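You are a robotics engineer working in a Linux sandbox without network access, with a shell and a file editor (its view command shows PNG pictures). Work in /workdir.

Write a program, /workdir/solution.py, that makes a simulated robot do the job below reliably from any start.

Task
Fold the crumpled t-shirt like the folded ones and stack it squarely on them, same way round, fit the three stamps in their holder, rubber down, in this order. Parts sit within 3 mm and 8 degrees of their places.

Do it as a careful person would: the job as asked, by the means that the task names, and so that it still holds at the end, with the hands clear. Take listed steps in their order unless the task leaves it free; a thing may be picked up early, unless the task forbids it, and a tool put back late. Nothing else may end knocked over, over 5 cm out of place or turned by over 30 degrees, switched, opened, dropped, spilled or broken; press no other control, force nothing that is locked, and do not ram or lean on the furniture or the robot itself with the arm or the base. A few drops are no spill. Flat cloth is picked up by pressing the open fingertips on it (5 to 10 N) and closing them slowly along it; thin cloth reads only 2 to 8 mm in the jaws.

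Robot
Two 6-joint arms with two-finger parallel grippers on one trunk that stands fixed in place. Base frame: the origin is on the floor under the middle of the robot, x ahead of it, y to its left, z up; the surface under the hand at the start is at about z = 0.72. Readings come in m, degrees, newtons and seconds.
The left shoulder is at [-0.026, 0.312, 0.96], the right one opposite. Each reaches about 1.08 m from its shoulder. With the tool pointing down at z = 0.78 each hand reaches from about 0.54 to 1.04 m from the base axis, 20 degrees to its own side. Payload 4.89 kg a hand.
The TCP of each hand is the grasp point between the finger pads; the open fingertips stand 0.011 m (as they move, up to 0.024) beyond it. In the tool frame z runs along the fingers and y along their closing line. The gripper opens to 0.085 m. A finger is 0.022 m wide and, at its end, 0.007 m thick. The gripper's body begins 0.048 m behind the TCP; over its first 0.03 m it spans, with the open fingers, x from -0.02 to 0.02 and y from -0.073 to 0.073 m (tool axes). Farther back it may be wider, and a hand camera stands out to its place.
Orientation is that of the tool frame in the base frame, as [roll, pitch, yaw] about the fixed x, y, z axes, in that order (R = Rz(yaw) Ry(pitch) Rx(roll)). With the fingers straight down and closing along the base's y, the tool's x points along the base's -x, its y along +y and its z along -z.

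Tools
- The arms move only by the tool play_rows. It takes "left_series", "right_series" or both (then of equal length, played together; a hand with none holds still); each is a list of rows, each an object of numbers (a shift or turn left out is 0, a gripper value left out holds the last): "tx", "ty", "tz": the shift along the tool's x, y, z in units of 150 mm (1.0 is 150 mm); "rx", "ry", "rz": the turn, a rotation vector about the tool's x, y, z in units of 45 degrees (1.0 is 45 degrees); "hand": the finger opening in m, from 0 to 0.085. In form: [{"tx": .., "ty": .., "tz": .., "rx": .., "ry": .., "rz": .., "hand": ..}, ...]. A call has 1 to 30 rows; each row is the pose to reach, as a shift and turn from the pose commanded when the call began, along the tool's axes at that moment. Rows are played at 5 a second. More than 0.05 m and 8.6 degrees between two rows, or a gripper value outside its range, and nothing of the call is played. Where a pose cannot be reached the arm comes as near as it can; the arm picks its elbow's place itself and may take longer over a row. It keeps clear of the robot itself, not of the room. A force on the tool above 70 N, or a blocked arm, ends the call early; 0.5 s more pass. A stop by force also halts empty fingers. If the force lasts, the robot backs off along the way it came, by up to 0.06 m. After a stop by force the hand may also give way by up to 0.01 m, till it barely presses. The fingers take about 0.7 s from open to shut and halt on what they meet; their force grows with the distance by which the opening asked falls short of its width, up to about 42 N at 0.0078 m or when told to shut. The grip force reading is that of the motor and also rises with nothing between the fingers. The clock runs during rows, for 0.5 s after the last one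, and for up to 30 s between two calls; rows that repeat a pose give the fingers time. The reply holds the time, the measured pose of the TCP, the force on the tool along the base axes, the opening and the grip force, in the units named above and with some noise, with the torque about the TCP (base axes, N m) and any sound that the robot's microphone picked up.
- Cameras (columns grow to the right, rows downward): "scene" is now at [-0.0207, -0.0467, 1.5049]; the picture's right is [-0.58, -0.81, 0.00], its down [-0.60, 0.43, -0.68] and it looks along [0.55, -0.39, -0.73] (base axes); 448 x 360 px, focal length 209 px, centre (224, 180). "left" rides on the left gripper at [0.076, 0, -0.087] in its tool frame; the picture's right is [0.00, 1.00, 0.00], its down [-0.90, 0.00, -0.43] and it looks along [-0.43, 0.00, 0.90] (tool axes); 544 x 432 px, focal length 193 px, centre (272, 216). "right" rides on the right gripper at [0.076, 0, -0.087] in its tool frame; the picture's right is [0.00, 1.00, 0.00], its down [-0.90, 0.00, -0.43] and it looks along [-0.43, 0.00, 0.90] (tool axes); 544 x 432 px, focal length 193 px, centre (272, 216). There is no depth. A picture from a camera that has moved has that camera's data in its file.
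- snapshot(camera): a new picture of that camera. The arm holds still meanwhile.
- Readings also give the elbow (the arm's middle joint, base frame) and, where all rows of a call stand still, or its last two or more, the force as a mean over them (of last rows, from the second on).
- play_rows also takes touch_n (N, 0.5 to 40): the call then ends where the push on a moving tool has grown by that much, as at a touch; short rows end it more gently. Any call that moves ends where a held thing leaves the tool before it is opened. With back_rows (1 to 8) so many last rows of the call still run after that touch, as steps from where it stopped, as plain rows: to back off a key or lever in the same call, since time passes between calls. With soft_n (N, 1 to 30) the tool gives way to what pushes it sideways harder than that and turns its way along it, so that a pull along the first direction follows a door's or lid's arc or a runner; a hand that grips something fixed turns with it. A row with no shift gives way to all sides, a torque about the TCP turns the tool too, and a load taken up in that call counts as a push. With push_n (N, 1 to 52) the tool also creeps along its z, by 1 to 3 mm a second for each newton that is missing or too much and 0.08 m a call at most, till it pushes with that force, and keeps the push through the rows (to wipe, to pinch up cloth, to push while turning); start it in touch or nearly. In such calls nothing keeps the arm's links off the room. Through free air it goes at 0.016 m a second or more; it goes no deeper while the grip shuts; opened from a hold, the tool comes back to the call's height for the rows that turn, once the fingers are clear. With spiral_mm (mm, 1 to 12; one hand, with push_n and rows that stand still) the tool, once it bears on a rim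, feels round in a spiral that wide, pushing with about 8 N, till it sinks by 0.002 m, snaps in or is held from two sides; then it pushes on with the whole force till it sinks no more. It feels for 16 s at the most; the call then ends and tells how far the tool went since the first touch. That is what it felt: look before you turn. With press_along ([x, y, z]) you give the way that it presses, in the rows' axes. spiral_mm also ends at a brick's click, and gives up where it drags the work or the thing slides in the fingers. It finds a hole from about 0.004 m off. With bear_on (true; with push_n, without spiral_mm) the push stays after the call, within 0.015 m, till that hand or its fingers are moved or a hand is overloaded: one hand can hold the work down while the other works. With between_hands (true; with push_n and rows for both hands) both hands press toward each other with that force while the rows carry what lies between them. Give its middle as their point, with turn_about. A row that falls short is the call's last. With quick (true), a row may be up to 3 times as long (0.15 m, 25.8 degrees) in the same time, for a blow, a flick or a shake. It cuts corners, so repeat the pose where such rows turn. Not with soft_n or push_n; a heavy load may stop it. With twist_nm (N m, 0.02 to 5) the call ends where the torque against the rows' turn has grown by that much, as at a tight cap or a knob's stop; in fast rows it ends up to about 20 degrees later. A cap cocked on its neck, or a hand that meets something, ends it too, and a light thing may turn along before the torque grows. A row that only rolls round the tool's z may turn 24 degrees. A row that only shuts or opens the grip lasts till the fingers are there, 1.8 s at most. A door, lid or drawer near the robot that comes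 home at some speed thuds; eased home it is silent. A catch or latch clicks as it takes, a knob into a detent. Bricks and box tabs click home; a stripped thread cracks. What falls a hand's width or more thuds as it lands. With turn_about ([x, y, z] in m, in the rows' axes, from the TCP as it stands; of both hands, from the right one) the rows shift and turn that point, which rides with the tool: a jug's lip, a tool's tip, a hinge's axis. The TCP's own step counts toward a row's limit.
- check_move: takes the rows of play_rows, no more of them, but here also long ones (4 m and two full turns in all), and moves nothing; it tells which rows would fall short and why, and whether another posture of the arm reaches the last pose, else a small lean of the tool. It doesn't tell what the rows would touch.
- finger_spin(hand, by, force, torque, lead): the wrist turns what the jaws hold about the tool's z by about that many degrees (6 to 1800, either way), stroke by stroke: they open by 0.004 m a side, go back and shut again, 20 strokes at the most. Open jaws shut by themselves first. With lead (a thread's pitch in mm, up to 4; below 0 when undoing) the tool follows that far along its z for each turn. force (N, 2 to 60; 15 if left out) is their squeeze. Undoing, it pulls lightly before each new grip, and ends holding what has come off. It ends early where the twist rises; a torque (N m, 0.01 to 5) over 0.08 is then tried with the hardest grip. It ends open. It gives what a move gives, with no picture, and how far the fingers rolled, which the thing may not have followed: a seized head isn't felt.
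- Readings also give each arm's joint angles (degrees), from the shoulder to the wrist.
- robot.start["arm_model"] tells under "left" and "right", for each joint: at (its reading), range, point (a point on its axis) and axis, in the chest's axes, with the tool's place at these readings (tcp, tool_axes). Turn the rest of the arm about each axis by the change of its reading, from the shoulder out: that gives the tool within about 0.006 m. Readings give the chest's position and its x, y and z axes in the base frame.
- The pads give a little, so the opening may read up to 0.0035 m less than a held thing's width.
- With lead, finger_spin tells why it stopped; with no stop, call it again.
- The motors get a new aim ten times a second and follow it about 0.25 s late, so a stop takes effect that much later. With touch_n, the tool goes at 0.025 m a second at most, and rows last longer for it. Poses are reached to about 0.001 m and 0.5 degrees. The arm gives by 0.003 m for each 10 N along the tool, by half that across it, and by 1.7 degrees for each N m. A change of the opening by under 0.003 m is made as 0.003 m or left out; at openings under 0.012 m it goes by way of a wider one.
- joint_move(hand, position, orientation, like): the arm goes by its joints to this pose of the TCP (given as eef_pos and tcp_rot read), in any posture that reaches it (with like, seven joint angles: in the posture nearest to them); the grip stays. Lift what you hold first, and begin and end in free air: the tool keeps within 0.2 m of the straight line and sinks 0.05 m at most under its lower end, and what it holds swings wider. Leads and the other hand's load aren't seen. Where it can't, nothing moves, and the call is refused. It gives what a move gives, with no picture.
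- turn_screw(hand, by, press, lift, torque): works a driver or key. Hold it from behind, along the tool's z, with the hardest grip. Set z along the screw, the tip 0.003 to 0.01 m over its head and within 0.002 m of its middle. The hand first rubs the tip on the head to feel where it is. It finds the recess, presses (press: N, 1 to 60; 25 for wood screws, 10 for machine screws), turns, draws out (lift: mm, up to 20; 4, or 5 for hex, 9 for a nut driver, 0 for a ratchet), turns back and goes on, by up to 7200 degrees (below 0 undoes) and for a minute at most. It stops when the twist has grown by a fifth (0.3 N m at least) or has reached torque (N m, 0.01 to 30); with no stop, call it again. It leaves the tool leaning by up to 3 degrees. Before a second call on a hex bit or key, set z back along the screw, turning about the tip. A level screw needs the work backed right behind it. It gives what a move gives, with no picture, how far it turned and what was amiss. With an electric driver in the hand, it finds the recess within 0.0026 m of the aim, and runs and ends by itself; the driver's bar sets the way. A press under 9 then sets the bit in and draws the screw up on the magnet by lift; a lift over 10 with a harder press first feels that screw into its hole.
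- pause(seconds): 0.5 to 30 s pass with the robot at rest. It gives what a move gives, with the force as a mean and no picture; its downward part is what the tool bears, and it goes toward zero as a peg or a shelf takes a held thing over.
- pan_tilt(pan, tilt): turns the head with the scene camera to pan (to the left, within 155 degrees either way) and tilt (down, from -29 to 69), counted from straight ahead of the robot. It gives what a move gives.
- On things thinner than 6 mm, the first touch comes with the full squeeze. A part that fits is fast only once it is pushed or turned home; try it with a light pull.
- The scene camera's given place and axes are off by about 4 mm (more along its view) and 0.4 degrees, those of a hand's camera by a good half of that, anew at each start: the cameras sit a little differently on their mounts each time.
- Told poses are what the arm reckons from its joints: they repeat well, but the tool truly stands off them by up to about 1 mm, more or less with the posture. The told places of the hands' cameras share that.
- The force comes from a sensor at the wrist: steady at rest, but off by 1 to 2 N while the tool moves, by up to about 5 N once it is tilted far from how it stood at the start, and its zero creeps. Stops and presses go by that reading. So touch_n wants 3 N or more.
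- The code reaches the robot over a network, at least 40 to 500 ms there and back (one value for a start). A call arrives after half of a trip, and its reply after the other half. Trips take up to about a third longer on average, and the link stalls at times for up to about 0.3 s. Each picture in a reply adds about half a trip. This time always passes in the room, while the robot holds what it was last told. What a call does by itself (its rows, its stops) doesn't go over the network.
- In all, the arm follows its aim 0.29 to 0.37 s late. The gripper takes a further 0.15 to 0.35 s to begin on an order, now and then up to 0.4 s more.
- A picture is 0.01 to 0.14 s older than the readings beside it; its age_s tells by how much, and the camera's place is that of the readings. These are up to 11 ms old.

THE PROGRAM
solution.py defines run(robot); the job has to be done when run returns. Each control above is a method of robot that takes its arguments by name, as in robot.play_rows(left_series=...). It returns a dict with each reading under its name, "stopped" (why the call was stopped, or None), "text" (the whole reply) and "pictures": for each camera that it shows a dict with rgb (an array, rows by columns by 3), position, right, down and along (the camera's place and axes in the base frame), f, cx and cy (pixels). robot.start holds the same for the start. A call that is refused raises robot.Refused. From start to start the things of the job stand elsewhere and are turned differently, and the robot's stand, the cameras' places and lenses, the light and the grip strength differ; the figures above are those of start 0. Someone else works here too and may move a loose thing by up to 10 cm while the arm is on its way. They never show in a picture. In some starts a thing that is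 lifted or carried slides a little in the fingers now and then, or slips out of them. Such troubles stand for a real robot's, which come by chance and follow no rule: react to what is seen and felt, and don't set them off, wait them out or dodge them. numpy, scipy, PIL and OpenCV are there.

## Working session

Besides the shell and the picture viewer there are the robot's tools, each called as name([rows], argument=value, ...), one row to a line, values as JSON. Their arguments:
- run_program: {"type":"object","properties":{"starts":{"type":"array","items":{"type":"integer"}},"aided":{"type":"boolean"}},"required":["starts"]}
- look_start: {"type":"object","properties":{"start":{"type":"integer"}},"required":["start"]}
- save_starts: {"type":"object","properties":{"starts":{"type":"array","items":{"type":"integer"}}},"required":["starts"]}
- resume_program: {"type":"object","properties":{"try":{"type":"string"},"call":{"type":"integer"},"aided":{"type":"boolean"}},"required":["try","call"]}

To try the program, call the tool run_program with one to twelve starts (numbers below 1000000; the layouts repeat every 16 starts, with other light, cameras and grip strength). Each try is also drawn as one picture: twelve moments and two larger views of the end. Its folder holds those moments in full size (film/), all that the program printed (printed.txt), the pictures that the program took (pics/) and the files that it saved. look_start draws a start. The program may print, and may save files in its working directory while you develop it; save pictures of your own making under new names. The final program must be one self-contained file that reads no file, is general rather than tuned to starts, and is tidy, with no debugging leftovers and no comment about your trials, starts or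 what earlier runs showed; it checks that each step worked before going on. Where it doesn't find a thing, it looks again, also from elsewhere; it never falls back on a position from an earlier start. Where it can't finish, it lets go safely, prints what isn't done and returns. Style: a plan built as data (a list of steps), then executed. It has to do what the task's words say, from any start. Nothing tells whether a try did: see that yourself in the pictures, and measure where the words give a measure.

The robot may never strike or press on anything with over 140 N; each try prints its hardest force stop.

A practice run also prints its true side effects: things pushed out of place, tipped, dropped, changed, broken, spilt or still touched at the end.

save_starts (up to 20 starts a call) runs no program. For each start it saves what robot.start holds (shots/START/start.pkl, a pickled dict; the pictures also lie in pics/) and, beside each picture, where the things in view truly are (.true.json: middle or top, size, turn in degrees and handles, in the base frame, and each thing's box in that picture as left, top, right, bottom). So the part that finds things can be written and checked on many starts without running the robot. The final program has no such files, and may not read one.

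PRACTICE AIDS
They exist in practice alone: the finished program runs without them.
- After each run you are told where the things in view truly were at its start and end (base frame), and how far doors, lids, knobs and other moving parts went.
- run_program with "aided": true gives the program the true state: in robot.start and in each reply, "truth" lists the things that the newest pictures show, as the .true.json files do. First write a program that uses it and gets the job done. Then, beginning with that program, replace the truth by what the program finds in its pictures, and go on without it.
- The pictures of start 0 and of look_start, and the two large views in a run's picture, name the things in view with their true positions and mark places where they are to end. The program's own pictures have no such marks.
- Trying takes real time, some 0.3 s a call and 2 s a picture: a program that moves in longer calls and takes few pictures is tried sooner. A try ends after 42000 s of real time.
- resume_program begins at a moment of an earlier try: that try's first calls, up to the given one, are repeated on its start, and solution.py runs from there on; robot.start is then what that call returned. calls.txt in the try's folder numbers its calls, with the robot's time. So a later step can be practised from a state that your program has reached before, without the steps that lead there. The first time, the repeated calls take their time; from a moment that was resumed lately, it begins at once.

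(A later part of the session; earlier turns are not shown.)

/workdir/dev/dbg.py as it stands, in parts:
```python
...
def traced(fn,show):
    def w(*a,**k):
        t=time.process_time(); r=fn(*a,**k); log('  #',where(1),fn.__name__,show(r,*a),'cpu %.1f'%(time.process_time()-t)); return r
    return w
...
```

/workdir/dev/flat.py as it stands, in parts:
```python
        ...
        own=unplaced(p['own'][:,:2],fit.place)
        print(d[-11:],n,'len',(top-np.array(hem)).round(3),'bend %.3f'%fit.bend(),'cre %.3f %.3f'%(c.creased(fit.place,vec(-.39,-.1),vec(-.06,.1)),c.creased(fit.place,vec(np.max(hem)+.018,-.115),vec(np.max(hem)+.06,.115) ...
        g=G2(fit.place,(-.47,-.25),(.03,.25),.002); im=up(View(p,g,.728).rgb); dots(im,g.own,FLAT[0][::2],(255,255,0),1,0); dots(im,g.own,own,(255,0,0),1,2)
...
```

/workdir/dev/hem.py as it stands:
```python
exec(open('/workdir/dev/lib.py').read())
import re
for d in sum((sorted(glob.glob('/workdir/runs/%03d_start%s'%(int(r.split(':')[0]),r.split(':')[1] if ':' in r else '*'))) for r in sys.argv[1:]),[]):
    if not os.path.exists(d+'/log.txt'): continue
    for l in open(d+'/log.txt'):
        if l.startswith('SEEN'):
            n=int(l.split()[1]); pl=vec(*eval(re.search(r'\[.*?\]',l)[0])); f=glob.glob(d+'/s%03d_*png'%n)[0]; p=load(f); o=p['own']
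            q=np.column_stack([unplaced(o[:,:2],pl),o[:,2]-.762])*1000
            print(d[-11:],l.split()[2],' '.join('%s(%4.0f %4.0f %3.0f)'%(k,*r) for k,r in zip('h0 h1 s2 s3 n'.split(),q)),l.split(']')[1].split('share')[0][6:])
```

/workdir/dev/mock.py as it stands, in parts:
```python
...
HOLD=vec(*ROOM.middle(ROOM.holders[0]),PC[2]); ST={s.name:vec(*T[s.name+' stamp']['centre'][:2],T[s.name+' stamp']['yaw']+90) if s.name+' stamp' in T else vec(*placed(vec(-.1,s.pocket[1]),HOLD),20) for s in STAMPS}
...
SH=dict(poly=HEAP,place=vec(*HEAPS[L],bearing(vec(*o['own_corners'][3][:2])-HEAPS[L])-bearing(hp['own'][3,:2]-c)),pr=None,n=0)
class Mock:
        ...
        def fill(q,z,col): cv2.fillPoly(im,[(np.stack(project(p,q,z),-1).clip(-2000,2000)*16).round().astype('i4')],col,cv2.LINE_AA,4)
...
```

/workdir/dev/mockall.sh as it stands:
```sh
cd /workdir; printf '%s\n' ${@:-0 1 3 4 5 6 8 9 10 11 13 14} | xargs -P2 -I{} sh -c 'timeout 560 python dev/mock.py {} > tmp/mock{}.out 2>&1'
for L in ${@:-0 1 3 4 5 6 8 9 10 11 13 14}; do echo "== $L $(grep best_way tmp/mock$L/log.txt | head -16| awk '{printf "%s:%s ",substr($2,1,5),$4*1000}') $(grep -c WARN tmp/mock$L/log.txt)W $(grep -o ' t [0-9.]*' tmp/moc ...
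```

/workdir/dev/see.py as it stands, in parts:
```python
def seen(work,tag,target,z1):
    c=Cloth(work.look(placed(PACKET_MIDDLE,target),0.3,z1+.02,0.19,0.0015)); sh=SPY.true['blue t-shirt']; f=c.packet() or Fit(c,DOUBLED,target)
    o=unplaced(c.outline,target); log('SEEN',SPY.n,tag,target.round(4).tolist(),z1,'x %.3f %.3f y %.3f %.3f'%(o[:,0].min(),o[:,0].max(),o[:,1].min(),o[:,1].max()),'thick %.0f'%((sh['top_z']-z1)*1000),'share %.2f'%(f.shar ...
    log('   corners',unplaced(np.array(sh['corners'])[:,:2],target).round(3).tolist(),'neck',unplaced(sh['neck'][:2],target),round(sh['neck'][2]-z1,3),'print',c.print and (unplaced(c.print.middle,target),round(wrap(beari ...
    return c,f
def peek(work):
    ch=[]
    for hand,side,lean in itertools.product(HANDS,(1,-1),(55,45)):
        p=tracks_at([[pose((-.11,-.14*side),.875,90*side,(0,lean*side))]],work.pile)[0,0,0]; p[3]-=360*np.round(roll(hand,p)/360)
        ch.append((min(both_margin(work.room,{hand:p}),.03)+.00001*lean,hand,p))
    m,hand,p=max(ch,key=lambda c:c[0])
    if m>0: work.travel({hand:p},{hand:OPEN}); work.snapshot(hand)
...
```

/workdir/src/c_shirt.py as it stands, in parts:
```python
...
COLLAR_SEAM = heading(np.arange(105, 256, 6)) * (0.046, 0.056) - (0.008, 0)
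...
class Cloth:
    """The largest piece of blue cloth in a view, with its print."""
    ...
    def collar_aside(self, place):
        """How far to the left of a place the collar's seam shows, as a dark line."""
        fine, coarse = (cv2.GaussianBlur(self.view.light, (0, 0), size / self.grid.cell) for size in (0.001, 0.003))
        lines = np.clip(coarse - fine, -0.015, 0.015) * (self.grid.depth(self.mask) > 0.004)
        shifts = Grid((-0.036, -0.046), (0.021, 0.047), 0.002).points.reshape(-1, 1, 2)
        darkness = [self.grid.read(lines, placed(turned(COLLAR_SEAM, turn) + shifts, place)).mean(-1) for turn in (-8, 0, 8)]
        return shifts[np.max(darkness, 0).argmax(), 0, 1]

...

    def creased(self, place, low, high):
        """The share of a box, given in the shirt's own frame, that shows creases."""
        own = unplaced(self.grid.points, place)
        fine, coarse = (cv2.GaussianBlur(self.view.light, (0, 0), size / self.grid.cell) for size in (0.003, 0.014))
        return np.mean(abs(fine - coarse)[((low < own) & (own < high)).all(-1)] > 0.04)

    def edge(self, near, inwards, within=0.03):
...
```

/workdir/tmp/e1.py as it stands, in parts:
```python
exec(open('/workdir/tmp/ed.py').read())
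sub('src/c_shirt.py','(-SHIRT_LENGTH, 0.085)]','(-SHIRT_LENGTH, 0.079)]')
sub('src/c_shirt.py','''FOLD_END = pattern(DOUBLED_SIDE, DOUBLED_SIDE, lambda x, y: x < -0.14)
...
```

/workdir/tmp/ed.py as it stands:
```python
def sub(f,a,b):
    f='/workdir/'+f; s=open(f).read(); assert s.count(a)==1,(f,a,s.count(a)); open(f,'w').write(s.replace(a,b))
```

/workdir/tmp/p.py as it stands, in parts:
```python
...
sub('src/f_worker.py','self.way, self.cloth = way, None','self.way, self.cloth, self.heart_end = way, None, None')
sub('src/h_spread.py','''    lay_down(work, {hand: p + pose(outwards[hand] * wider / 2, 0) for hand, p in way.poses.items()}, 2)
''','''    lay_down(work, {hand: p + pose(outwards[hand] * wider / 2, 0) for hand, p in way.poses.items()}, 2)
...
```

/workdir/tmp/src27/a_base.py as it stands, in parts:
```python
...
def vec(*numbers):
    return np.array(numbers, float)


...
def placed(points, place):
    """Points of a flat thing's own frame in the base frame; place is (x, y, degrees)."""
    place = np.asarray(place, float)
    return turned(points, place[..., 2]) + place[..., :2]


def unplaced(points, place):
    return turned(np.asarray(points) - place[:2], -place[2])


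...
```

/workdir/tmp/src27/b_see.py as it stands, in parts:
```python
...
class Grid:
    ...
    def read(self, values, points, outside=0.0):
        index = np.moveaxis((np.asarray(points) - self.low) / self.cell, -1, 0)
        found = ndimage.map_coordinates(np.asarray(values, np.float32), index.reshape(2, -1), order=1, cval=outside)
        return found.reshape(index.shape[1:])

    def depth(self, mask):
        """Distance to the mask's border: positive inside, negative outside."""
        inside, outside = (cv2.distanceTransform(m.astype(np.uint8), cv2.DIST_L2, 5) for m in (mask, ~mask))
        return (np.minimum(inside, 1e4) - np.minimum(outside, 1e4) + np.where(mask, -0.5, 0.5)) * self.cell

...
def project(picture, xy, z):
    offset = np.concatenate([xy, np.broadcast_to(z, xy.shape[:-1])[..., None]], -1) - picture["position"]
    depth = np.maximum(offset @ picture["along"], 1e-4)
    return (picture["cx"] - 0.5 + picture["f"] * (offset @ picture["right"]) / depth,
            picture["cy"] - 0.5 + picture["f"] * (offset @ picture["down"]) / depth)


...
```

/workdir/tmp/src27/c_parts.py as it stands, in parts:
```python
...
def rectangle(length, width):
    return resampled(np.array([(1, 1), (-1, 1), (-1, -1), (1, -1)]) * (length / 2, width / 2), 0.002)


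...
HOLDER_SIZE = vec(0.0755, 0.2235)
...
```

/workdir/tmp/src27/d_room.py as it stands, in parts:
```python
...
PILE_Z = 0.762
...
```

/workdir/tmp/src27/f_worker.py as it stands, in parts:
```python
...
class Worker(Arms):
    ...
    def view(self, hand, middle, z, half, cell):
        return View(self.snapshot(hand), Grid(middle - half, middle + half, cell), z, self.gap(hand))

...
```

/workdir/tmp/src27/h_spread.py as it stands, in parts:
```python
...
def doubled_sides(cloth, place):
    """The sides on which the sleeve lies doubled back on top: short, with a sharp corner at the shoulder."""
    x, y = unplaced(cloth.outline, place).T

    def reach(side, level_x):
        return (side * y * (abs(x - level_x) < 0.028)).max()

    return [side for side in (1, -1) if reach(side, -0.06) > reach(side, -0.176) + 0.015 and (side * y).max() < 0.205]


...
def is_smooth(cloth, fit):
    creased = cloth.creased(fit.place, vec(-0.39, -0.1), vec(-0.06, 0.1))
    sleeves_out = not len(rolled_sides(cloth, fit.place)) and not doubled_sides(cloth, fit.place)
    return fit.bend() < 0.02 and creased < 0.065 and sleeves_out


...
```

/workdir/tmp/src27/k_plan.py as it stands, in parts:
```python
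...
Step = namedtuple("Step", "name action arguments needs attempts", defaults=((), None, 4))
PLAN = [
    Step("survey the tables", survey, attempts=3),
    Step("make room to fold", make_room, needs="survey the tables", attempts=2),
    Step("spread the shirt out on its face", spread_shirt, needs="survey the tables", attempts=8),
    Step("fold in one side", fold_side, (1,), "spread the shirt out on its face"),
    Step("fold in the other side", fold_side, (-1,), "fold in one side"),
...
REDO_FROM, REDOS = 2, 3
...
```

```bash
cd /workdir; cat > tmp/e2.py <<'EOF'
exec(open('/workdir/tmp/ed.py').read())
sub('src/c_shirt.py','''    def creased(self, place, low, high):
        """The share of a box, given in the shirt's own frame, that shows creases."""
        own = unplaced(self.grid.points, place)
        fine, coarse = (cv2.GaussianBlur(self.view.light, (0, 0), size / self.grid.cell) for size in (0.003, 0.014))
        return np.mean(abs(fine - coarse)[((low < own) & (own < high)).all(-1)] > 0.04)
''','''    def shading(self, *sizes):
        """How much darker than its surroundings each spot is; the sizes are those of the spot and the surroundings."""
        fine, coarse = (cv2.GaussianBlur(self.view.light, (0, 0), size / self.grid.cell) for size in sizes)
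        return coarse - fine

    def share(self, cells, place, middle, half):
        """The share that these cells have of the cloth within a box, which is given in the shirt's own frame."""
        box = (abs(unplaced(self.grid.points, place) - middle) < half).all(-1) & (self.grid.depth(self.mask) > 0.012)
        return np.sum(cells & box) / max(box.sum(), 1)
''')
sub('src/c_shirt.py','''        fine, coarse = (cv2.GaussianBlur(self.view.light, (0, 0), size / self.grid.cell) for size in (0.001, 0.003))
        lines = np.clip(coarse - fine, -0.015, 0.015) * (self.grid.depth(self.mask) > 0.004)
''','''        lines = np.clip(self.shading(0.001, 0.003), -0.015, 0.015) * (self.grid.depth(self.mask) > 0.004)
''')
sub('src/h_spread.py','''    """The sides on which the sleeve lies doubled back on top: short, with a sharp corner at the shoulder."""
    x, y = unplaced(cloth.outline, place).T

    def reach(side, level_x):
        return (side * y * (abs(x - level_x) < 0.028)).max()

    return [side for side in (1, -1) if reach(side, -0.06) > reach(side, -0.176) + 0.015 and (side * y).max() < 0.205]
''','''    """The sides on which the sleeve lies doubled back on top: short, and creased or with a corner at the shoulder."""
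    (x, y), creases = unplaced(cloth.outline, place).T, abs(cloth.shading(0.002, 0.005)) > 0.03

    def doubled(side):
        upper, lower = ((side * y * (abs(x - level_x) < 0.028)).max() for level_x in (-0.06, -0.176))
        return upper > lower + 0.015 or cloth.share(creases, place, (-0.115, 0.2 * side), (0.065, 0.055)) > 0.25

    return [side for side in (1, -1) if (side * y).max() < 0.205 and doubled(side)]
''')
sub('src/h_spread.py','''cloth.creased(fit.place, vec(-0.39, -0.1), vec(-0.06, 0.1))''','''cloth.share(abs(cloth.shading(0.003, 0.014)) > 0.04, fit.place, (-0.225, 0), (0.165, 0.1))''')
s=open('/workdir/dev/flat.py').read()
a=s.index("'cre %.3f %.3f'"); b=s.index("'true hem'")
open('/workdir/dev/flat.py','w').write(s[:a]+"doubled_sides(c,fit.place),"+s[b:])
EOF
python tmp/e2.py; ALL=1 N=6 python dev/flat.py 21:46 26:89 27 | cut -c1-150; cat > dev/e21.py <<'EOF'

CAP=125; REDOS=1
def laid(work): seen(work,'laid',work.pile,PILE_Z)
def patted(work): seen(work,'pats',work.pile,PILE_Z); peek(work)
names=[s.name for s in PLAN]
PLAN.insert(names.index('check the stack'),Step('see2',patted,needs='stack the shirt on the pile',attempts=1))
PLAN.insert(names.index('square it up'),Step('see1',laid,needs='stack the shirt on the pile',attempts=1))
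Cloth.collar_aside=traced(Cloth.collar_aside,lambda r,*a:'%.3f'%r)
EOF
cat dev/mock.py | head -120; sh dev/build.sh dev/dbg.py dev/see.py dev/e21.py
```

```text
021_start46 96 len [0.393 0.395 0.395 0.394] bend 0.031 [-1] true hem [0.371 0.37 ] smooth False
021_start46 104 len [0.388 0.39  0.39  0.389] bend 0.037 [-1] true hem [0.365 0.365] smooth False
021_start46 112 len [0.387 0.389 0.389 0.388] bend 0.037 [-1] true hem [0.365 0.365] smooth False
021_start46 121 len [0.393 0.396 0.396 0.396] bend 0.029 [-1] true hem [0.367 0.363] smooth False
021_start46 130 len [0.389 0.391 0.393 0.393] bend 0.035 [] true hem [0.366 0.361] smooth False
026_start89 99 len [0.429 0.43  0.429 0.428] bend 0.008 [] true hem [0.42  0.428] smooth True
026_start89 108 len [0.423 0.423 0.425 0.425] bend 0.007 [] true hem [0.42  0.424] smooth True
026_start89 135 len [0.427 0.429 0.43  0.429] bend 0.007 [] true hem [0.423 0.428] smooth True
026_start89 144 len [0.423 0.424 0.422 0.423] bend 0.007 [] true hem [0.419 0.424] smooth True
27_start102 136 len [0.43  0.429 0.429 0.428] bend 0.005 [-1] true hem [0.402 0.421] smooth False
27_start102 149 len [0.432 0.432 0.432 0.432] bend 0.006 [-1] true hem [0.407 0.433] smooth False
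27_start102 162 len [0.424 0.42  0.418 0.422] bend 0.004 [-1] true hem [0.404 0.426] smooth False
27_start102 166 len [0.42  0.418 0.414 0.417] bend 0.006 [] true hem [0.405 0.423] smooth True
27_start105 108 len [0.432 0.434 0.433 0.434] bend 0.011 [] true hem [0.41  0.428] smooth True
27_start105 117 len [0.431 0.431 0.431 0.428] bend 0.010 [] true hem [0.43 0.43] smooth True
27_start105 126 len [0.432 0.432 0.43  0.43 ] bend 0.009 [] true hem [0.43  0.432] smooth True
027_start87 47 len [0.426 0.428 0.43  0.43 ] bend 0.007 [] true hem [0.422 0.432] smooth True
027_start92 47 len [0.427 0.429 0.433 0.434] bend 0.007 [1, -1] true hem [0.411 0.416] smooth False
027_start92 51 len [0.425 0.425 0.424 0.424] bend 0.004 [-1] true hem [0.412 0.417] smooth False
027_start92 55 len [0.425 0.426 0.425 0.426] bend 0.004 [] true hem [0.411 0.419] smooth True
027_start93 99 len [0.425 0.429 0.43  0.426] bend 0.008 [-1] true hem [0.426 0.433] smooth False
027_start95 85 len [0.426 0.431 0.431 0.427] bend 0.008 [] true hem [0.426 0.435] smooth True
# kinematic mock with a scripted shirt. usage: mock.py layout
import sys,pickle,json,os,glob
L=int(sys.argv[1]); os.makedirs(f'/workdir/tmp/mock{L}',exist_ok=True); os.chdir(f'/workdir/tmp/mock{L}')
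exec(compile(open('/workdir/solution.py').read(),'/workdir/solution.py','exec'))
def load(f):
    p={k:np.array(v) if isinstance(v,list) else v for k,v in json.load(open(f[:-4]+'.json')).items()}; p['rgb']=cv2.imread(f)[:,:,::-1].copy(); return p
SV=sorted(glob.glob(f'/workdir/runs/009_start{L}/s*sv*.png')); VIEWS=[View(load(f),ROOM_GRID,TABLE_Z,None if 'scene' in f else .085) for f in SV]
Room0=Room; ROOM=Room0(VIEWS); Room=lambda v:ROOM
T={}
for f in glob.glob(f'/workdir/shots/{L}/pics/*.true.json'):
    for t in json.load(open(f))['things']:
        if not(t['name'].startswith('folded') and t['centre'][2]<.74): T[t['name']]=t
for f in glob.glob(f'/workdir/runs/009_start{L}/true*.json'): T.update(json.load(open(f)))
t=T.get('folded blue t-shirt') if L!=6 else dict(centre=[.35,.2],yaw=-45); PC=vec(*t['centre'][:2],t['yaw']+90); PILE=vec(*placed(vec(.107,0),PC),PC[2])
HOLD=vec(*ROOM.middle(ROOM.holders[0]),PC[2]); ST={s.name:vec(*T[s.name+' stamp']['centre'][:2],T[s.name+' stamp']['yaw']+90) if s.name+' stamp' in T else vec(*placed(vec(-.1,s.pocket[1]),HOLD),20) for s in STAMPS}
hp=load(glob.glob('/workdir/runs/007_start2/s*heap*.png')[0]); c=vec(*HEAPS[2]); HEAP=Cloth(View(hp,Grid(c-.2,c+.2,.002),.728,.085)).outline-c
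o=T['blue t-shirt']; full=lambda a,b:pattern(a,b)[0]
SH=dict(poly=HEAP,place=vec(*HEAPS[L],bearing(vec(*o['own_corners'][3][:2])-HEAPS[L])-bearing(hp['own'][3,:2]-c)),pr=None,n=0)
class Mock:
    class Refused(Exception): pass
    def __init__(s):
        s.start=pickle.load(open(f'/workdir/shots/{L}/start.pkl','rb')); s.st=dict(s.start); s.st['text']=''; s.st['t']=0; s.start['truth']=list(T.values()); s.held=None
    def pan_tilt(s,**k): return dict(s.st)
    def snapshot(s,camera):
        if camera=='scene': return dict(pictures=s.start['pictures'],text='')
        R=Rotation.from_euler('xyz',s.st[camera+'_tcp_rot'],degrees=True).as_matrix()
        p=dict(position=s.st[camera+'_eef_pos']+R@[.076,0,-.087],right=R@[0,1,0],down=R@[-.9025,0,-.4307],along=R@[-.4307,0,.9025],f=192.7,cx=272,cy=216)
        im=np.full((432,544,3),(200,186,156),np.uint8)
        def fill(q,z,col): cv2.fillPoly(im,[(np.stack(project(p,q,z),-1).clip(-2000,2000)*16).round().astype('i4')],col,cv2.LINE_AA,4)
        def pr(pl,z):
            for y,r,col in ((.049,.02,(220,70,70)),(0,.024,(240,240,230)),(-.049,.014,(50,130,90))): fill(placed(circle(2*r)[0]+(0,y),pl),z,col)
        B=(105,146,158); fill(placed(PACKET[0],PILE),.758,B); pr(vec(*placed(vec(-.138,0),PILE),PILE[2]),.758)
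        z=SH.get('z',.728); fill(placed(SH['poly'],SH['place']),z,B)
        if SH['pr'] is not None: pr(vec(*placed(vec(*SH['pr'][:2]),SH['place']),SH['place'][2]+SH['pr'][2]),z)
        fill(placed(rectangle(*HOLDER_SIZE)[0],HOLD),RIM_Z,(230,140,68))
        for st in STAMPS: fill(placed(st.shape[0]+st.pocket,HOLD),RIM_Z,(190,116,56))
        for st,col in zip(STAMPS,((220,80,70),(230,205,70),(70,130,95))): fill(placed(st.shape[0],ST[st.name]),.752,(205,160,100)); fill(placed(circle(.014)[0],ST[st.name]),.752,col)
        p['rgb']=im; return dict(pictures={camera:p},text='')
    def play_rows(s,**k):
        a=Arms(s); a.readings=s.st; R0={h:Rotation.from_euler('xyz',s.st[h+'_tcp_rot'],degrees=True) for h in HANDS}; p0={h:vec(*s.st[h+'_eef_pos']) for h in HANDS}
        hs=[h for h in HANDS if h+'_series' in k]; n=len(k[hs[0]+'_series']); assert n<=30; s.st['t']=round(s.st['t']+n*.2+1,1); w=where(1)
        for i in range(n):
            for h in hs:
                v=np.array([[0]*6]+[list(r.values())[:6] for r in k[h+'_series']]); d=v[i+1]-v[i]; q=3 if k.get('quick') else 1
                assert (Rotation.from_rotvec(v[i,3:]*45,degrees=True).inv()*Rotation.from_rotvec(v[i+1,3:]*45,degrees=True)).magnitude()<.15*q and norm(d[:3])*.15<=.05*q,(d,q)
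                s.st[h+'_eef_pos']=(p0[h]+R0[h].apply(v[i+1,:3]*.15*(.2 if w=='pull_taut' else .6 if 'touch_n' in k and w!='grip_stamp' else 1))).round(4).tolist(); s.st[h+'_tcp_rot']=(R0[h]*Rotation.from_rotvec(v[i+1,3:]*45,degrees=True)).as_euler('xyz',degrees=True).tolist()
                if 'hand' in k[h+'_series'][i]: s.st[h+'_finger_gap']=max(.004,k[h+'_series'][i]['hand']+.009*(w=='grip_stamp'))
                s.st[h+'_grasp_force']=15; p=a.pose(h); st=posture(h,p).stretch
                if arm_margin(ROOM,h,p)<-.008: log('WARN margin',h,i,p,arm_margin(ROOM,h,p),arm_margin(None,h,p))
                if st>.815 or st<.16 or abs(roll(h,p))>168: log('WARN',h,i,p,st,roll(h,p))
            ap=arms_apart(a.pose('left'),a.pose('right'))
            if ap<-.005: log('WARN apart',i,ap)
        return dict(s.st)
RNG=np.random.default_rng(int(os.environ.get('SEED',0))+100*L); NOISE=float(os.environ.get('NOISE',0))
rel0=Worker.release
def release(w,*a,**k):
    who=where(4); P=w.way.poses
    if 'nudge' in who: return rel0(w,*a,**k)
    P=w.way.poses; E=np.array([p[-1] for p in P.values()]); S=np.array([p[max(-len(p),-1-4*BETWEEN)] for p in P.values()]); d=unit((E-S).mean(0)[:2]); m=E[:,:2].mean(0); ang=bearing(d)
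    F0=np.array([p[0] for p in P.values()]); FU=(E[norm(F0[:,:2]-SH['place'][:2]).argmin(),:2]-m)@turned(d,90)>0
    if 'draw_out' in who: SH.update(poly=np.array([(.02,.01),(-.15,.07),(-.47,.08),(-.46,-.08),(-.15,-.04),(.02,-.01)]),place=vec(*m,ang),pr=(-.23,.01,-90),z=.728)
    elif 'by_ends' in who: SH.update(poly=np.vstack([[(-.105,0)],OPEN_SIDE[5:],np.multiply(OPEN_SIDE[:4:-1],(1,-1))]),place=vec(*(m+.11*d),ang),pr=(-.14,0,0) if FU else None)
    elif 'lay_flat' in who:
        e=RNG.uniform(-1,1,3)*NOISE; d=turned(d,7*e[2]); m=m+.008*e[:2]
        SH.update(poly=FLAT[0],place=vec(*(m+.069*d),bearing(d)) if 'shoulders' in where(5) else vec(*(m-.395*d),bearing(d)+180),pr=None,n=0)
    elif 'fold_side' in who: SH['n']+=len(P); SH.update(poly=[0,full(SLANTED_SIDE,OPEN_SIDE),full(FOLDED_SIDE,OPEN_SIDE),full(FOLDED_SIDE,SLANTED_SIDE),STRIP[0],STRIP[0]][SH['n']])
    elif 'fold_across' in who: SH.update(poly=DOUBLED[0],pr=None)
    elif 'turn_over' in who:
        on=E[0,2]>.785; d=unit(list(P.values())[0][-1,:2]-list(P.values())[0][-3,:2]); SH.update(place=vec(*(m+.062*d),bearing(d)),z=.777 if on else .728,pr=(-.144,0,0) if on else None)
    elif 'off_pile' in who: pass
    elif 'stack_shirt' in who: e=RNG.uniform(-1,1)*NOISE*.03; SH.update(poly=PACKET[0],place=vec(*placed(vec(0,e),PILE),PILE[2]+e*280),z=.782,pr=(-.144,0,0))
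    elif 'square_up' in who: SH.update(place=PILE)
    elif 'turn_onto' in who: SH.update(poly=PACKET[0],place=PILE,z=.782,pr=(-.144,0,0))
    elif 'set_down' in who: n=min(ST,key=lambda k:norm(ST[k][:2]-F0[0,:2])); ST[n]=vec(*E[0,:2],ST[n][2]+E[0,3]-F0[0,3]); log('MOVED',n,F0[0,:2],E[0,:2])
    elif 'nudge' in who: pass
    elif 'vcarry' in who: SH.update(place=PILE,z=.777)
    elif 'carry_to' in who: SH.update(place=PILE,z=.777)
    rel0(w,*a,**k)
Worker.release=release
t=time.time(); run(Mock()); print0('time',time.time()-t)
2160 solution.py
```

```bash
cd /workdir; python - <<'EOF'
exec(open('/workdir/tmp/ed.py').read())
sub('dev/mock.py',"        fill(placed(rectangle(*HOLDER_SIZE)[0],HOLD)","        if z>.77: cv2.polylines(im,[(np.stack(project(p,placed(COLLAR_SEAM,SH['place']),z),-1)*16).round().astype('i4')],False,(90,125,136),1,cv2.LINE_AA,4)\n        fill(placed(rectangle(*HOLDER_SIZE)[0],HOLD)")
EOF
NOISE=1 SEED=3 sh dev/mockall.sh 9 13 0 10; grep -h -E 'stacking_way|collar_aside' tmp/mock{9,13,0,10}/log.txt | cut -c1-120
```

```text
== 9 stamp:86 draw_:64 broad:22 lay_f:19 first:14 first:-8 first:2 first:14 squar:105 pat_d:65 stamp:90 stamp:118 stamp:88  0W  t 364.2
== 13 stamp:145 stamp:94 draw_:72 broad:24 lay_f:20 first:32 first:-17 first:-13 first:-1 first:-1 pat_d:65 stamp:95 stamp:114 stamp:101  0W  t 373.4
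== 0 draw_:31 broad:71 lay_f:30 first:40 first:17 first:6 pat_d:72 stamp:103 stamp:117 stamp:108  0W  t 311.6
== 10 stamp:49 draw_:64 broad:36 lay_f:21 first:19 first:2 first:7 pat_d:19 stamp:106 stamp:122 stamp:77  0W  t 353.6
  # stack_shirt stacking_way 0.001 rfar@2.0:1,apart@2.8:6 {'right': [[0.42, 0.16, 0.75, -65.59, -3.77, 1.02], [0.33, 0.1
  # square_up collar_aside 0.024 cpu 0.0
  # square_up collar_aside 0.000 cpu 0.0
  # stack_shirt stacking_way 0.001 rfar@2.0:1,apart@2.5:6 {'right': [[0.45, 0.11, 0.75, -55.83, -3.97, 0.49], [0.36, 0.0
  # square_up collar_aside -0.012 cpu 0.0
  # stack_shirt stacking_way 0.013 rnear@6.0:13,apart@6.0:21 {'right': [[0.5, 0.13, 0.75, 100.62, -2.95, -0.55], [0.4, 0
  # square_up collar_aside 0.006 cpu 0.0
  # stack_shirt stacking_way 0.012 lroll@5.8:12,rself@6.0:12 {'right': [[0.42, 0.15, 0.75, -69.91, -3.73, 1.45], [0.33, 
  # square_up collar_aside 0.010 cpu 0.0
```

run_program(starts=[121,109,97,107,110,99], aided=true)

```text
start 121: the program ran to its end; ended at 521 s after 193 calls; force stops 0; side effects: none; picture: runs/028_start121/film.png
truly, at the start (base frame, m): blue t-shirt middle [0.364, -0.062, 0.755], its own corners (two of the hem, then the upper outer ends) [[0.318, -0.063, 0.723], [0.358, -0.074, 0.721], [0.402, -0.139, 0.721], [0.355, 0.042, 0.721]], the middle of its top edge [0.418, -0.053, 0.726], 21% lying open; square stamp middle [0.424, 0.517, 0.736], turned -64.0 degrees; round stamp middle [0.523, 0.738, 0.736], turned -113.0 degrees; oblong stamp middle [0.55, 0.418, 0.736], turned 35.0 degrees; folded blue t-shirt middle [0.333, 0.703, 0.751], turned -89.0 degrees; gift crate leaflet middle [0.641, -0.23, 0.853], turned 90.0 degrees
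truly, at the end (base frame, m): blue t-shirt middle [0.321, 0.694, 0.776], its own corners (two of the hem, then the upper outer ends) [[0.404, 0.77, 0.763], [0.396, 0.647, 0.766], [0.33, 0.672, 0.77], [0.316, 0.747, 0.775]], the middle of its top edge [0.443, 0.691, 0.763], 30% lying open; square stamp middle [0.606, 0.774, 0.742], turned -90.0 degrees; round stamp middle [0.605, 0.695, 0.742], turned -112.0 degrees; oblong stamp middle [0.604, 0.622, 0.742], turned 90.0 degrees
All steps are done.

start 109: the program ran to its end; ended at 525 s after 207 calls; force stops 0; side effects: none; picture: runs/028_start109/film.png
truly, at the start (base frame, m): blue t-shirt middle [0.355, -0.019, 0.755], its own corners (two of the hem, then the upper outer ends) [[0.311, -0.006, 0.723], [0.346, -0.028, 0.721], [0.369, -0.103, 0.721], [0.377, 0.083, 0.721]], the middle of its top edge [0.41, -0.026, 0.727], 21% lying open; square stamp middle [0.584, 0.48, 0.736], turned -152.0 degrees; round stamp middle [0.522, 0.744, 0.736], turned -80.0 degrees; oblong stamp middle [0.47, 0.445, 0.736], turned -130.0 degrees; folded blue t-shirt middle [0.333, 0.703, 0.751], turned -89.0 degrees; gift crate leaflet middle [0.641, -0.23, 0.853], turned 90.0 degrees; short divider middle [0.83, -0.075, 0.751], turned 180.0 degrees
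truly, at the end (base frame, m): blue t-shirt middle [0.325, 0.687, 0.776], its own corners (two of the hem, then the upper outer ends) [[0.399, 0.769, 0.766], [0.4, 0.645, 0.766], [0.338, 0.658, 0.78], [0.338, 0.719, 0.766]], the middle of its top edge [0.44, 0.685, 0.763], 28% lying open; square stamp middle [0.606, 0.773, 0.742], turned -180.0 degrees; round stamp middle [0.605, 0.695, 0.742], turned -81.0 degrees; oblong stamp middle [0.606, 0.62, 0.742], turned -90.0 degrees
All steps are done.

start 97: the program ran to its end; ended at 491 s after 205 calls; force stops 0; side effects: none; picture: runs/028_start97/film.png
truly, at the start (base frame, m): blue t-shirt middle [0.362, -0.058, 0.755], its own corners (two of the hem, then the upper outer ends) [[0.321, -0.079, 0.723], [0.362, -0.072, 0.721], [0.43, -0.11, 0.721], [0.308, 0.031, 0.721]], the middle of its top edge [0.407, -0.027, 0.727], 21% lying open; square stamp middle [0.479, 0.431, 0.736], turned 176.0 degrees; round stamp middle [0.515, 0.659, 0.736], turned -97.0 degrees; oblong stamp middle [0.515, 0.524, 0.736], turned 156.0 degrees; folded blue t-shirt middle [0.333, 0.603, 0.751], turned -89.0 degrees; folded blue t-shirt middle [0.344, 0.596, 0.73], turned -91.0 degrees; gift crate leaflet middle [0.641, -0.33, 0.853], turned 90.0 degrees; short divider middle [0.83, -0.175, 0.751], turned 180.0 degrees
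truly, at the end (base frame, m): blue t-shirt middle [0.32, 0.606, 0.777], its own corners (two of the hem, then the upper outer ends) [[0.397, 0.656, 0.763], [0.391, 0.561, 0.772], [0.341, 0.588, 0.766], [0.336, 0.651, 0.773]], the middle of its top edge [0.434, 0.611, 0.763], 27% lying open; square stamp middle [0.605, 0.674, 0.742], turned 180.0 degrees; round stamp middle [0.605, 0.595, 0.742], turned -97.0 degrees; oblong stamp middle [0.599, 0.521, 0.747], turned 90.0 degrees
fit the square stamp: the square stamp is not where it was seen
fit the oblong stamp: the oblong stamp does not sit in its pocket
fit the oblong stamp: the oblong stamp is not where it was seen
fit the oblong stamp: the oblong stamp is not where it was seen
fit the oblong stamp: the oblong stamp is not where it was seen
fit the oblong stamp: the oblong stamp is not where it was seen
fit the oblong stamp: the oblong stamp is not where it was seen
Not done: fit the oblong stamp

start 107: the program ran to its end; ended at 440 s after 157 calls; force stops 0; side effects: none; picture: runs/028_start107/film.png
truly, at the start (base frame, m): blue t-shirt middle [0.424, -0.176, 0.755], its own corners (two of the hem, then the upper outer ends) [[0.379, -0.186, 0.723], [0.421, -0.189, 0.721], [0.477, -0.243, 0.721], [0.394, -0.076, 0.721]], the middle of its top edge [0.476, -0.156, 0.726], 21% lying open; square stamp middle [0.606, 0.388, 0.736], turned -104.0 degrees; round stamp middle [0.565, 0.624, 0.736], turned -83.0 degrees; oblong stamp middle [0.572, 0.698, 0.736], turned 159.0 degrees; folded blue t-shirt middle [0.38, 0.557, 0.751], turned -90.0 degrees; folded blue t-shirt middle [0.391, 0.549, 0.73], turned -92.0 degrees
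truly, at the end (base frame, m): blue t-shirt middle [0.37, 0.558, 0.776], its own corners (two of the hem, then the upper outer ends) [[0.453, 0.6, 0.766], [0.436, 0.509, 0.769], [0.406, 0.495, 0.778], [0.426, 0.575, 0.769]], the middle of its top edge [0.49, 0.555, 0.763], 27% lying open; square stamp middle [0.655, 0.625, 0.742], turned -90.0 degrees; round stamp middle [0.655, 0.545, 0.742], turned -83.0 degrees; oblong stamp middle [0.655, 0.471, 0.742], turned 91.0 degrees
All steps are done.

start 110: the program ran to its end; ended at 516 s after 194 calls; force stops 0; side effects: none; picture: runs/028_start110/film.png
truly, at the start (base frame, m): blue t-shirt middle [0.41, -0.075, 0.755], its own corners (two of the hem, then the upper outer ends) [[0.364, -0.077, 0.723], [0.404, -0.087, 0.721], [0.45, -0.151, 0.721], [0.398, 0.028, 0.721]], the middle of its top edge [0.464, -0.065, 0.726], 21% lying open; square stamp middle [0.532, 0.336, 0.736], turned -26.0 degrees; round stamp middle [0.512, 0.667, 0.736], turned -88.0 degrees; oblong stamp middle [0.52, 0.607, 0.736], turned 100.0 degrees; folded blue t-shirt middle [0.33, 0.577, 0.751], turned -86.0 degrees; folded blue t-shirt middle [0.344, 0.572, 0.73], turned -89.0 degrees; gift crate leaflet middle [0.641, -0.33, 0.853], turned 90.0 degrees
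truly, at the end (base frame, m): blue t-shirt middle [0.309, 0.577, 0.775], its own corners (two of the hem, then the upper outer ends) [[0.386, 0.62, 0.769], [0.388, 0.541, 0.766], [0.328, 0.55, 0.77], [0.326, 0.585, 0.767]], the middle of its top edge [0.425, 0.59, 0.763], 28% lying open; square stamp middle [0.606, 0.675, 0.742], turned 0.0 degrees; round stamp middle [0.604, 0.595, 0.742], turned -89.0 degrees; oblong stamp middle [0.604, 0.52, 0.742], turned 90.0 degrees
All steps are done.

start 99: the program ran to its end; ended at 486 s after 169 calls; force stops 0; side effects: none; picture: runs/028_start99/film.png
truly, at the start (base frame, m): blue t-shirt middle [0.429, -0.774, 0.755], its own corners (two of the hem, then the upper outer ends) [[0.385, -0.789, 0.723], [0.427, -0.787, 0.721], [0.488, -0.835, 0.721], [0.388, -0.678, 0.721]], the middle of its top edge [0.478, -0.749, 0.727], 21% lying open; square stamp middle [0.573, -0.381, 0.736], turned 99.0 degrees; round stamp middle [0.568, -0.068, 0.736], turned -85.0 degrees; oblong stamp middle [0.571, -0.22, 0.736], turned 106.0 degrees; folded blue t-shirt middle [0.383, -0.147, 0.751], turned -89.0 degrees; folded blue t-shirt middle [0.394, -0.154, 0.73], turned -91.0 degrees
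truly, at the end (base frame, m): blue t-shirt middle [0.364, -0.144, 0.777], its own corners (two of the hem, then the upper outer ends) [[0.424, -0.08, 0.766], [0.447, -0.215, 0.766], [0.399, -0.111, 0.782], [0.39, -0.162, 0.778]], the middle of its top edge [0.479, -0.138, 0.763], 27% lying open; square stamp middle [0.655, -0.076, 0.742], turned 90.0 degrees; round stamp middle [0.655, -0.155, 0.742], turned -86.0 degrees; oblong stamp middle [0.654, -0.229, 0.742], turned 90.0 degrees
All steps are done.
```

```bash
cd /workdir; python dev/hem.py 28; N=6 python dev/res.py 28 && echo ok
```

```text
28_start107 laid h0( -36   42   4) h1( -53  -49   9) s2( -83  -62  17) s3( -62   17   6) n(   2   -4   1)  x -0.214 0.002 y -0.092 0.097 thick 43 
28_start107 pats h0( -35   42   4) h1( -52  -49   7) s2( -82  -63  16) s3( -62   17   7) n(   2   -4   1)  x -0.218 0.001 y -0.092 0.096 thick 38 
28_start109 laid h0( -39   66   5) h1( -41  -57   4) s2(-102  -44  18) s3(-101   17   4) n(  -0  -17   1)  x -0.216 0.000 y -0.107 0.094 thick 43 
28_start109 pats h0( -39   67   4) h1( -39  -57   4) s2(-101  -44  18) s3(-101   17   4) n(   1  -18   1)  x -0.217 0.000 y -0.107 0.094 thick 39 
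28_start110 laid h0( -51   41   7) h1( -52  -37   7) s2(-110  -26   8) s3(-110   10   9) n( -13    9   1)  x -0.223 -0.012 y -0.093 0.096 thick 41 
28_start110 pats h0( -49   41   7) h1( -51  -38   4) s2(-111  -26   8) s3(-111   10   5) n( -12    9   1)  x -0.226 -0.011 y -0.093 0.096 thick 40 
28_start121 laid h0( -35   66   1) h1( -45  -55   4) s2(-108  -30  11) s3(-122   45  15) n(   1  -13   1)  x -0.216 0.001 y -0.105 0.098 thick 47 
28_start121 pats h0( -34   66   1) h1( -44  -57   4) s2(-109  -31   8) s3(-122   44  13) n(   4  -14   1)  x -0.224 0.002 y -0.105 0.098 thick 46 
028_start97 laid h0( -48   48   8) h1( -57  -45  18) s2(-102  -17   4) s3(-107   45  13) n( -15    5   1)  x -0.215 -0.008 y -0.093 0.094 thick 45 
028_start97 pats h0( -46   50   1) h1( -54  -45  10) s2(-103  -17   4) s3(-107   46  11) n( -10    4   1)  x -0.216 -0.003 y -0.093 0.095 thick 44 
028_start99 laid h0( -61   66   5) h1( -44  -70   4) s2( -87   36  25) s3( -98  -12  16) n( -10    6   1)  x -0.221 -0.011 y -0.098 0.098 thick 39 
028_start99 pats h0( -62   66   4) h1( -43  -70   4) s2( -88   36  20) s3( -98  -15  16) n(  -9    6   1)  x -0.223 -0.010 y -0.098 0.098 thick 36 
ok
```

```bash
cd /workdir; grep -n -E 'PRINT|agreed_place|set_down|pressed_home|grip_stamp|lowest_path' runs/028_start97/log.txt | cut -c1-230 | tail -70
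```

```text
152:  # find_holder agreed_place [0.6045, 0.5993, 360.0504] from [[0.6085, 0.6, 360.0411], [0.6004, 0.5986, 0.0597]] cpu 0.0
159:  # find_stamp agreed_place [0.4787, 0.4298, -3.8739] from [[0.4781, 0.4338, -4.0276], [0.4794, 0.4259, -3.7202]] cpu 0.0
160:  # stamp_way lowest_path [0.479 0.43 ] [0.592 0.477] [0.604 0.674] 0.746 {'square': [array([0.483, 0.432])], 'round': [array([0.518, 0.66 ])], 'oblong': [array([0.519, 0.525])]} cpu 0.0
162:111 grip_stamp left=12 right=12 real 8 t 308.9  l [0.4784, 0.43, 0.8032] F[-0.6, 0.2, 1.1] g0.0585/0.0 r [0.0199, -0.7699, 1.2005] F[-0.1, 0.6, -0.3] g0.032/0.1
163:112 snap left move_stamp-grip_stamp 0.27 0.806
164:PRINT fit the square stamp: the square stamp is not where it was seen
171:  # find_stamp agreed_place [0.4915, 0.3624, 1.1321] from [[0.4911, 0.3664, 1.0357], [0.4919, 0.3584, 1.2286]] cpu 0.0
172:  # stamp_way lowest_path [0.492 0.362] [0.598 0.493] [0.604 0.674] 0.746 {'square': [array([0.496, 0.363])], 'round': [array([0.518, 0.658])], 'oblong': [array([0.518, 0.524])]} cpu 0.0
174:119 grip_stamp left=8 right=8 real 7 t 321.8  l [0.4908, 0.363, 0.8027] F[-0.6, 0.0, 0.6] g0.058/0.1 r [0.02, -0.7699, 1.2] F[-0.2, 0.2, -0.1] g0.032/0.1
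175:120 snap left move_stamp-grip_stamp 0.27 0.806
176:121 grip_stamp left=3 real 4 t 323.7  l [0.492, 0.3618, 0.7798] F[-0.9, 0.0, 0.1] g0.058/0.1
177:122 grip_stamp left=5 touch=7 real 5 t 325.7  l [0.4917, 0.3625, 0.7577] F[-0.8, 0.1, 0.5] g0.058/0.0
178:123 grip_stamp left=1 real 5 t 327.4  l [0.4916, 0.3624, 0.7579] F[-1.0, -0.1, 1.0] g0.0439/31.3
180:125 set_down left=9 touch=5 real 7 t 333.4 STOP 9 (left hand): touch l [0.6043, 0.6742, 0.7641] F[-1.1, -0.5, 1.9] g0.0439/30.5
182:127 pressed_home left=6 real 8 t 339.0  l [0.6039, 0.674, 0.7935] F[-1.2, 0.2, 0.4] g0.0/28.9
183:128 pressed_home left=8 touch=8 real 7 t 341.3 STOP 8 (left hand): touch l [0.6045, 0.6742, 0.7819] F[-1.1, -0.6, 0.4] g0.0/27.8
184:129 pressed_home left=3 real 4 t 342.9  l [0.605, 0.6746, 0.8309] F[0.1, -0.5, -0.5] g0.0/29.0
191:  # find_stamp agreed_place [0.5145, 0.6585, 0.0033] from [[0.5139, 0.6625, 0.0105], [0.5152, 0.6545, -0.0039]] cpu 0.0
192:  # stamp_way lowest_path [0.515 0.658] [0.585 0.601] [0.604 0.594] 0.746 {'square': [array([0.61 , 0.675])], 'round': [array([0.518, 0.66 ])], 'oblong': [array([0.519, 0.526])]} cpu 0.0
194:136 grip_stamp left=8 right=8 real 7 t 355.2  l [0.5144, 0.6581, 0.8029] F[-0.6, 0.2, 0.6] g0.0624/0.0 r [0.0201, -0.7698, 1.2002] F[0.8, 0.4, -0.4] g0.032/0.1
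195:137 snap left move_stamp-grip_stamp 0.27 0.806
196:138 grip_stamp left=3 real 3 t 357.2  l [0.5146, 0.659, 0.7785] F[-0.1, -0.6, 0.8] g0.0624/0.1
197:139 grip_stamp left=5 touch=7 real 4 t 359.1  l [0.5147, 0.659, 0.7578] F[-0.6, -0.2, 0.3] g0.0624/0.0
198:140 grip_stamp left=1 real 4 t 360.8  l [0.5147, 0.659, 0.7581] F[-0.6, -0.2, 1.0] g0.0484/31.4
200:142 set_down left=9 touch=5 real 7 t 365.4 STOP 8 (left hand): touch l [0.6049, 0.5946, 0.7641] F[-0.7, -0.5, 0.7] g0.0484/30.9
202:144 pressed_home left=6 real 7 t 371.3  l [0.6044, 0.5942, 0.7933] F[-0.5, -0.6, 0.1] g0.0/28.5
203:145 pressed_home left=8 touch=8 real 6 t 373.6 STOP 8 (left hand): touch l [0.6046, 0.5944, 0.782] F[0.0, -0.1, 0.0] g0.0/29.1
204:146 pressed_home left=3 real 3 t 375.1  l [0.6045, 0.5944, 0.8312] F[-0.3, -0.4, -0.2] g0.0/29.3
211:  # find_stamp agreed_place [0.515, 0.5235, 65.8542] from [[0.5145, 0.5275, 65.9415], [0.5156, 0.5195, 65.7669]] cpu 0.0
212:  # stamp_way lowest_path [0.515 0.524] [0.56  0.521] [0.605 0.519] 0.746 {'square': [array([0.61 , 0.675])], 'round': [array([0.611, 0.596])], 'oblong': [array([0.518, 0.524])]} cpu 0.0
214:153 grip_stamp left=11 right=11 real 8 t 387.2  l [0.5148, 0.5229, 0.8038] F[-0.9, -0.2, 0.8] g0.0437/0.1 r [0.02, -0.7698, 1.2001] F[0.0, 0.9, 0.0] g0.032/0.0
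215:154 snap left move_stamp-grip_stamp 0.27 0.806
216:155 grip_stamp left=3 real 4 t 389.2  l [0.5152, 0.5241, 0.7814] F[-1.2, 0.3, 0.5] g0.0437/0.0
217:156 grip_stamp left=5 touch=7 real 4 t 391.2  l [0.5147, 0.5234, 0.7595] F[-0.3, -0.5, 0.6] g0.0437/0.1
218:157 grip_stamp left=1 real 4 t 392.9  l [0.5147, 0.5234, 0.7596] F[-0.9, -0.3, 0.9] g0.0299/33.4
220:159 set_down left=10 touch=5 real 5 t 396.5 STOP 3 (left hand): touch l [0.6063, 0.5194, 0.7843] F[-0.2, 0.3, -0.2] g0.0299/32.8
221:160 set_down left=2 push_=12 spira=7 real 53 t 413.9  l [0.6042, 0.5216, 0.7784] F[-0.1, -1.2, 6.2] g0.0299/32.5
224:162 pressed_home left=7 real 8 t 420.5  l [0.6044, 0.5195, 0.7939] F[-0.9, -0.6, 0.6] g0.0/28.8
225:163 pressed_home left=8 touch=8 real 5 t 422.4 STOP 5 (left hand): touch l [0.6049, 0.5194, 0.7887] F[-0.4, -0.6, 0.9] g0.0/28.5
226:164 pressed_home left=3 real 4 t 423.9  l [0.6037, 0.5193, 0.8312] F[-0.6, 0.0, -0.1] g0.0/28.2
227:PRINT fit the oblong stamp: the oblong stamp does not sit in its pocket
234:  # find_stamp agreed_place [0.5999, 0.5204, -0.4989] from [[0.5994, 0.5243, -0.5725], [0.6003, 0.5165, -0.4253]] cpu 0.0
235:  # stamp_way lowest_path [0.6  0.52] [0.602 0.52 ] [0.605 0.519] 0.746 {'square': [array([0.609, 0.676])], 'round': [array([0.609, 0.596])], 'oblong': [array([0.608, 0.522])]} cpu 0.0
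237:171 grip_stamp left=8 right=8 real 6 t 437.6  l [0.5999, 0.5208, 0.8178] F[-0.9, -0.3, 0.8] g0.0439/0.1 r [0.02, -0.7701, 1.1999] F[0.1, 0.5, 0.0] g0.032/0.0
238:172 snap left move_stamp-grip_stamp 0.27 0.806
239:PRINT fit the oblong stamp: the oblong stamp is not where it was seen
246:  # find_stamp agreed_place [0.6001, 0.5206, -0.3031] from [[0.5997, 0.5246, -0.3186], [0.6005, 0.5166, -0.2876]] cpu 0.0
247:  # stamp_way lowest_path [0.6   0.521] [0.602 0.52 ] [0.605 0.519] 0.746 {'square': [array([0.609, 0.676])], 'round': [array([0.609, 0.596])], 'oblong': [array([0.608, 0.522])]} cpu 0.0
249:179 grip_stamp left=8 right=8 real 6 t 450.1  l [0.5999, 0.5204, 0.817] F[-0.7, 0.3, 0.2] g0.0445/0.2 r [0.02, -0.7699, 1.1999] F[-0.2, 0.3, 0.4] g0.032/0.1
250:180 snap left move_stamp-grip_stamp 0.27 0.806
251:PRINT fit the oblong stamp: the oblong stamp is not where it was seen
258:  # find_stamp agreed_place [0.5998, 0.5205, -0.2058] from [[0.5994, 0.5245, -0.2444], [0.6003, 0.5164, -0.1672]] cpu 0.0
259:  # stamp_way lowest_path [0.6  0.52] [0.602 0.52 ] [0.605 0.519] 0.746 {'square': [array([0.609, 0.676])], 'round': [array([0.609, 0.596])], 'oblong': [array([0.608, 0.522])]} cpu 0.0
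261:187 grip_stamp left=8 right=8 real 6 t 462.7  l [0.6004, 0.5208, 0.8179] F[-0.8, -0.4, 0.2] g0.0447/0.1 r [0.0197, -0.7697, 1.2001] F[0.2, 0.9, 0.0] g0.032/0.2
262:188 snap left move_stamp-grip_stamp 0.27 0.806
263:PRINT fit the oblong stamp: the oblong stamp is not where it was seen
270:  # find_stamp agreed_place [0.6, 0.5206, -0.4669] from [[0.5995, 0.5245, -0.5985], [0.6006, 0.5166, -0.3354]] cpu 0.0
271:  # stamp_way lowest_path [0.6   0.521] [0.602 0.52 ] [0.605 0.519] 0.746 {'square': [array([0.609, 0.676])], 'round': [array([0.609, 0.596])], 'oblong': [array([0.607, 0.522])]} cpu 0.0
273:195 grip_stamp left=8 right=8 real 6 t 474.6  l [0.5999, 0.5209, 0.8168] F[-1.2, -0.1, 0.6] g0.0447/0.0 r [0.0207, -0.7705, 1.1996] F[0.4, 0.8, 0.3] g0.032/0.0
274:196 snap left move_stamp-grip_stamp 0.27 0.806
275:PRINT fit the oblong stamp: the oblong stamp is not where it was seen
282:  # find_stamp agreed_place [0.6, 0.5205, -0.2623] from [[0.5995, 0.5244, -0.6138], [0.6006, 0.5166, 0.0893]] cpu 0.0
283:  # stamp_way lowest_path [0.6   0.521] [0.602 0.52 ] [0.605 0.519] 0.746 {'square': [array([0.609, 0.677])], 'round': [array([0.609, 0.596])], 'oblong': [array([0.608, 0.522])]} cpu 0.0
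285:203 grip_stamp left=8 right=8 real 7 t 487.1  l [0.6002, 0.5205, 0.8179] F[-1.0, 0.0, 0.9] g0.0447/0.0 r [0.02, -0.7698, 1.1999] F[0.5, 0.9, -0.1] g0.032/0.1
286:204 snap left move_stamp-grip_stamp 0.27 0.806
287:PRINT fit the oblong stamp: the oblong stamp is not where it was seen
289:PRINT Not done: fit the oblong stamp
```

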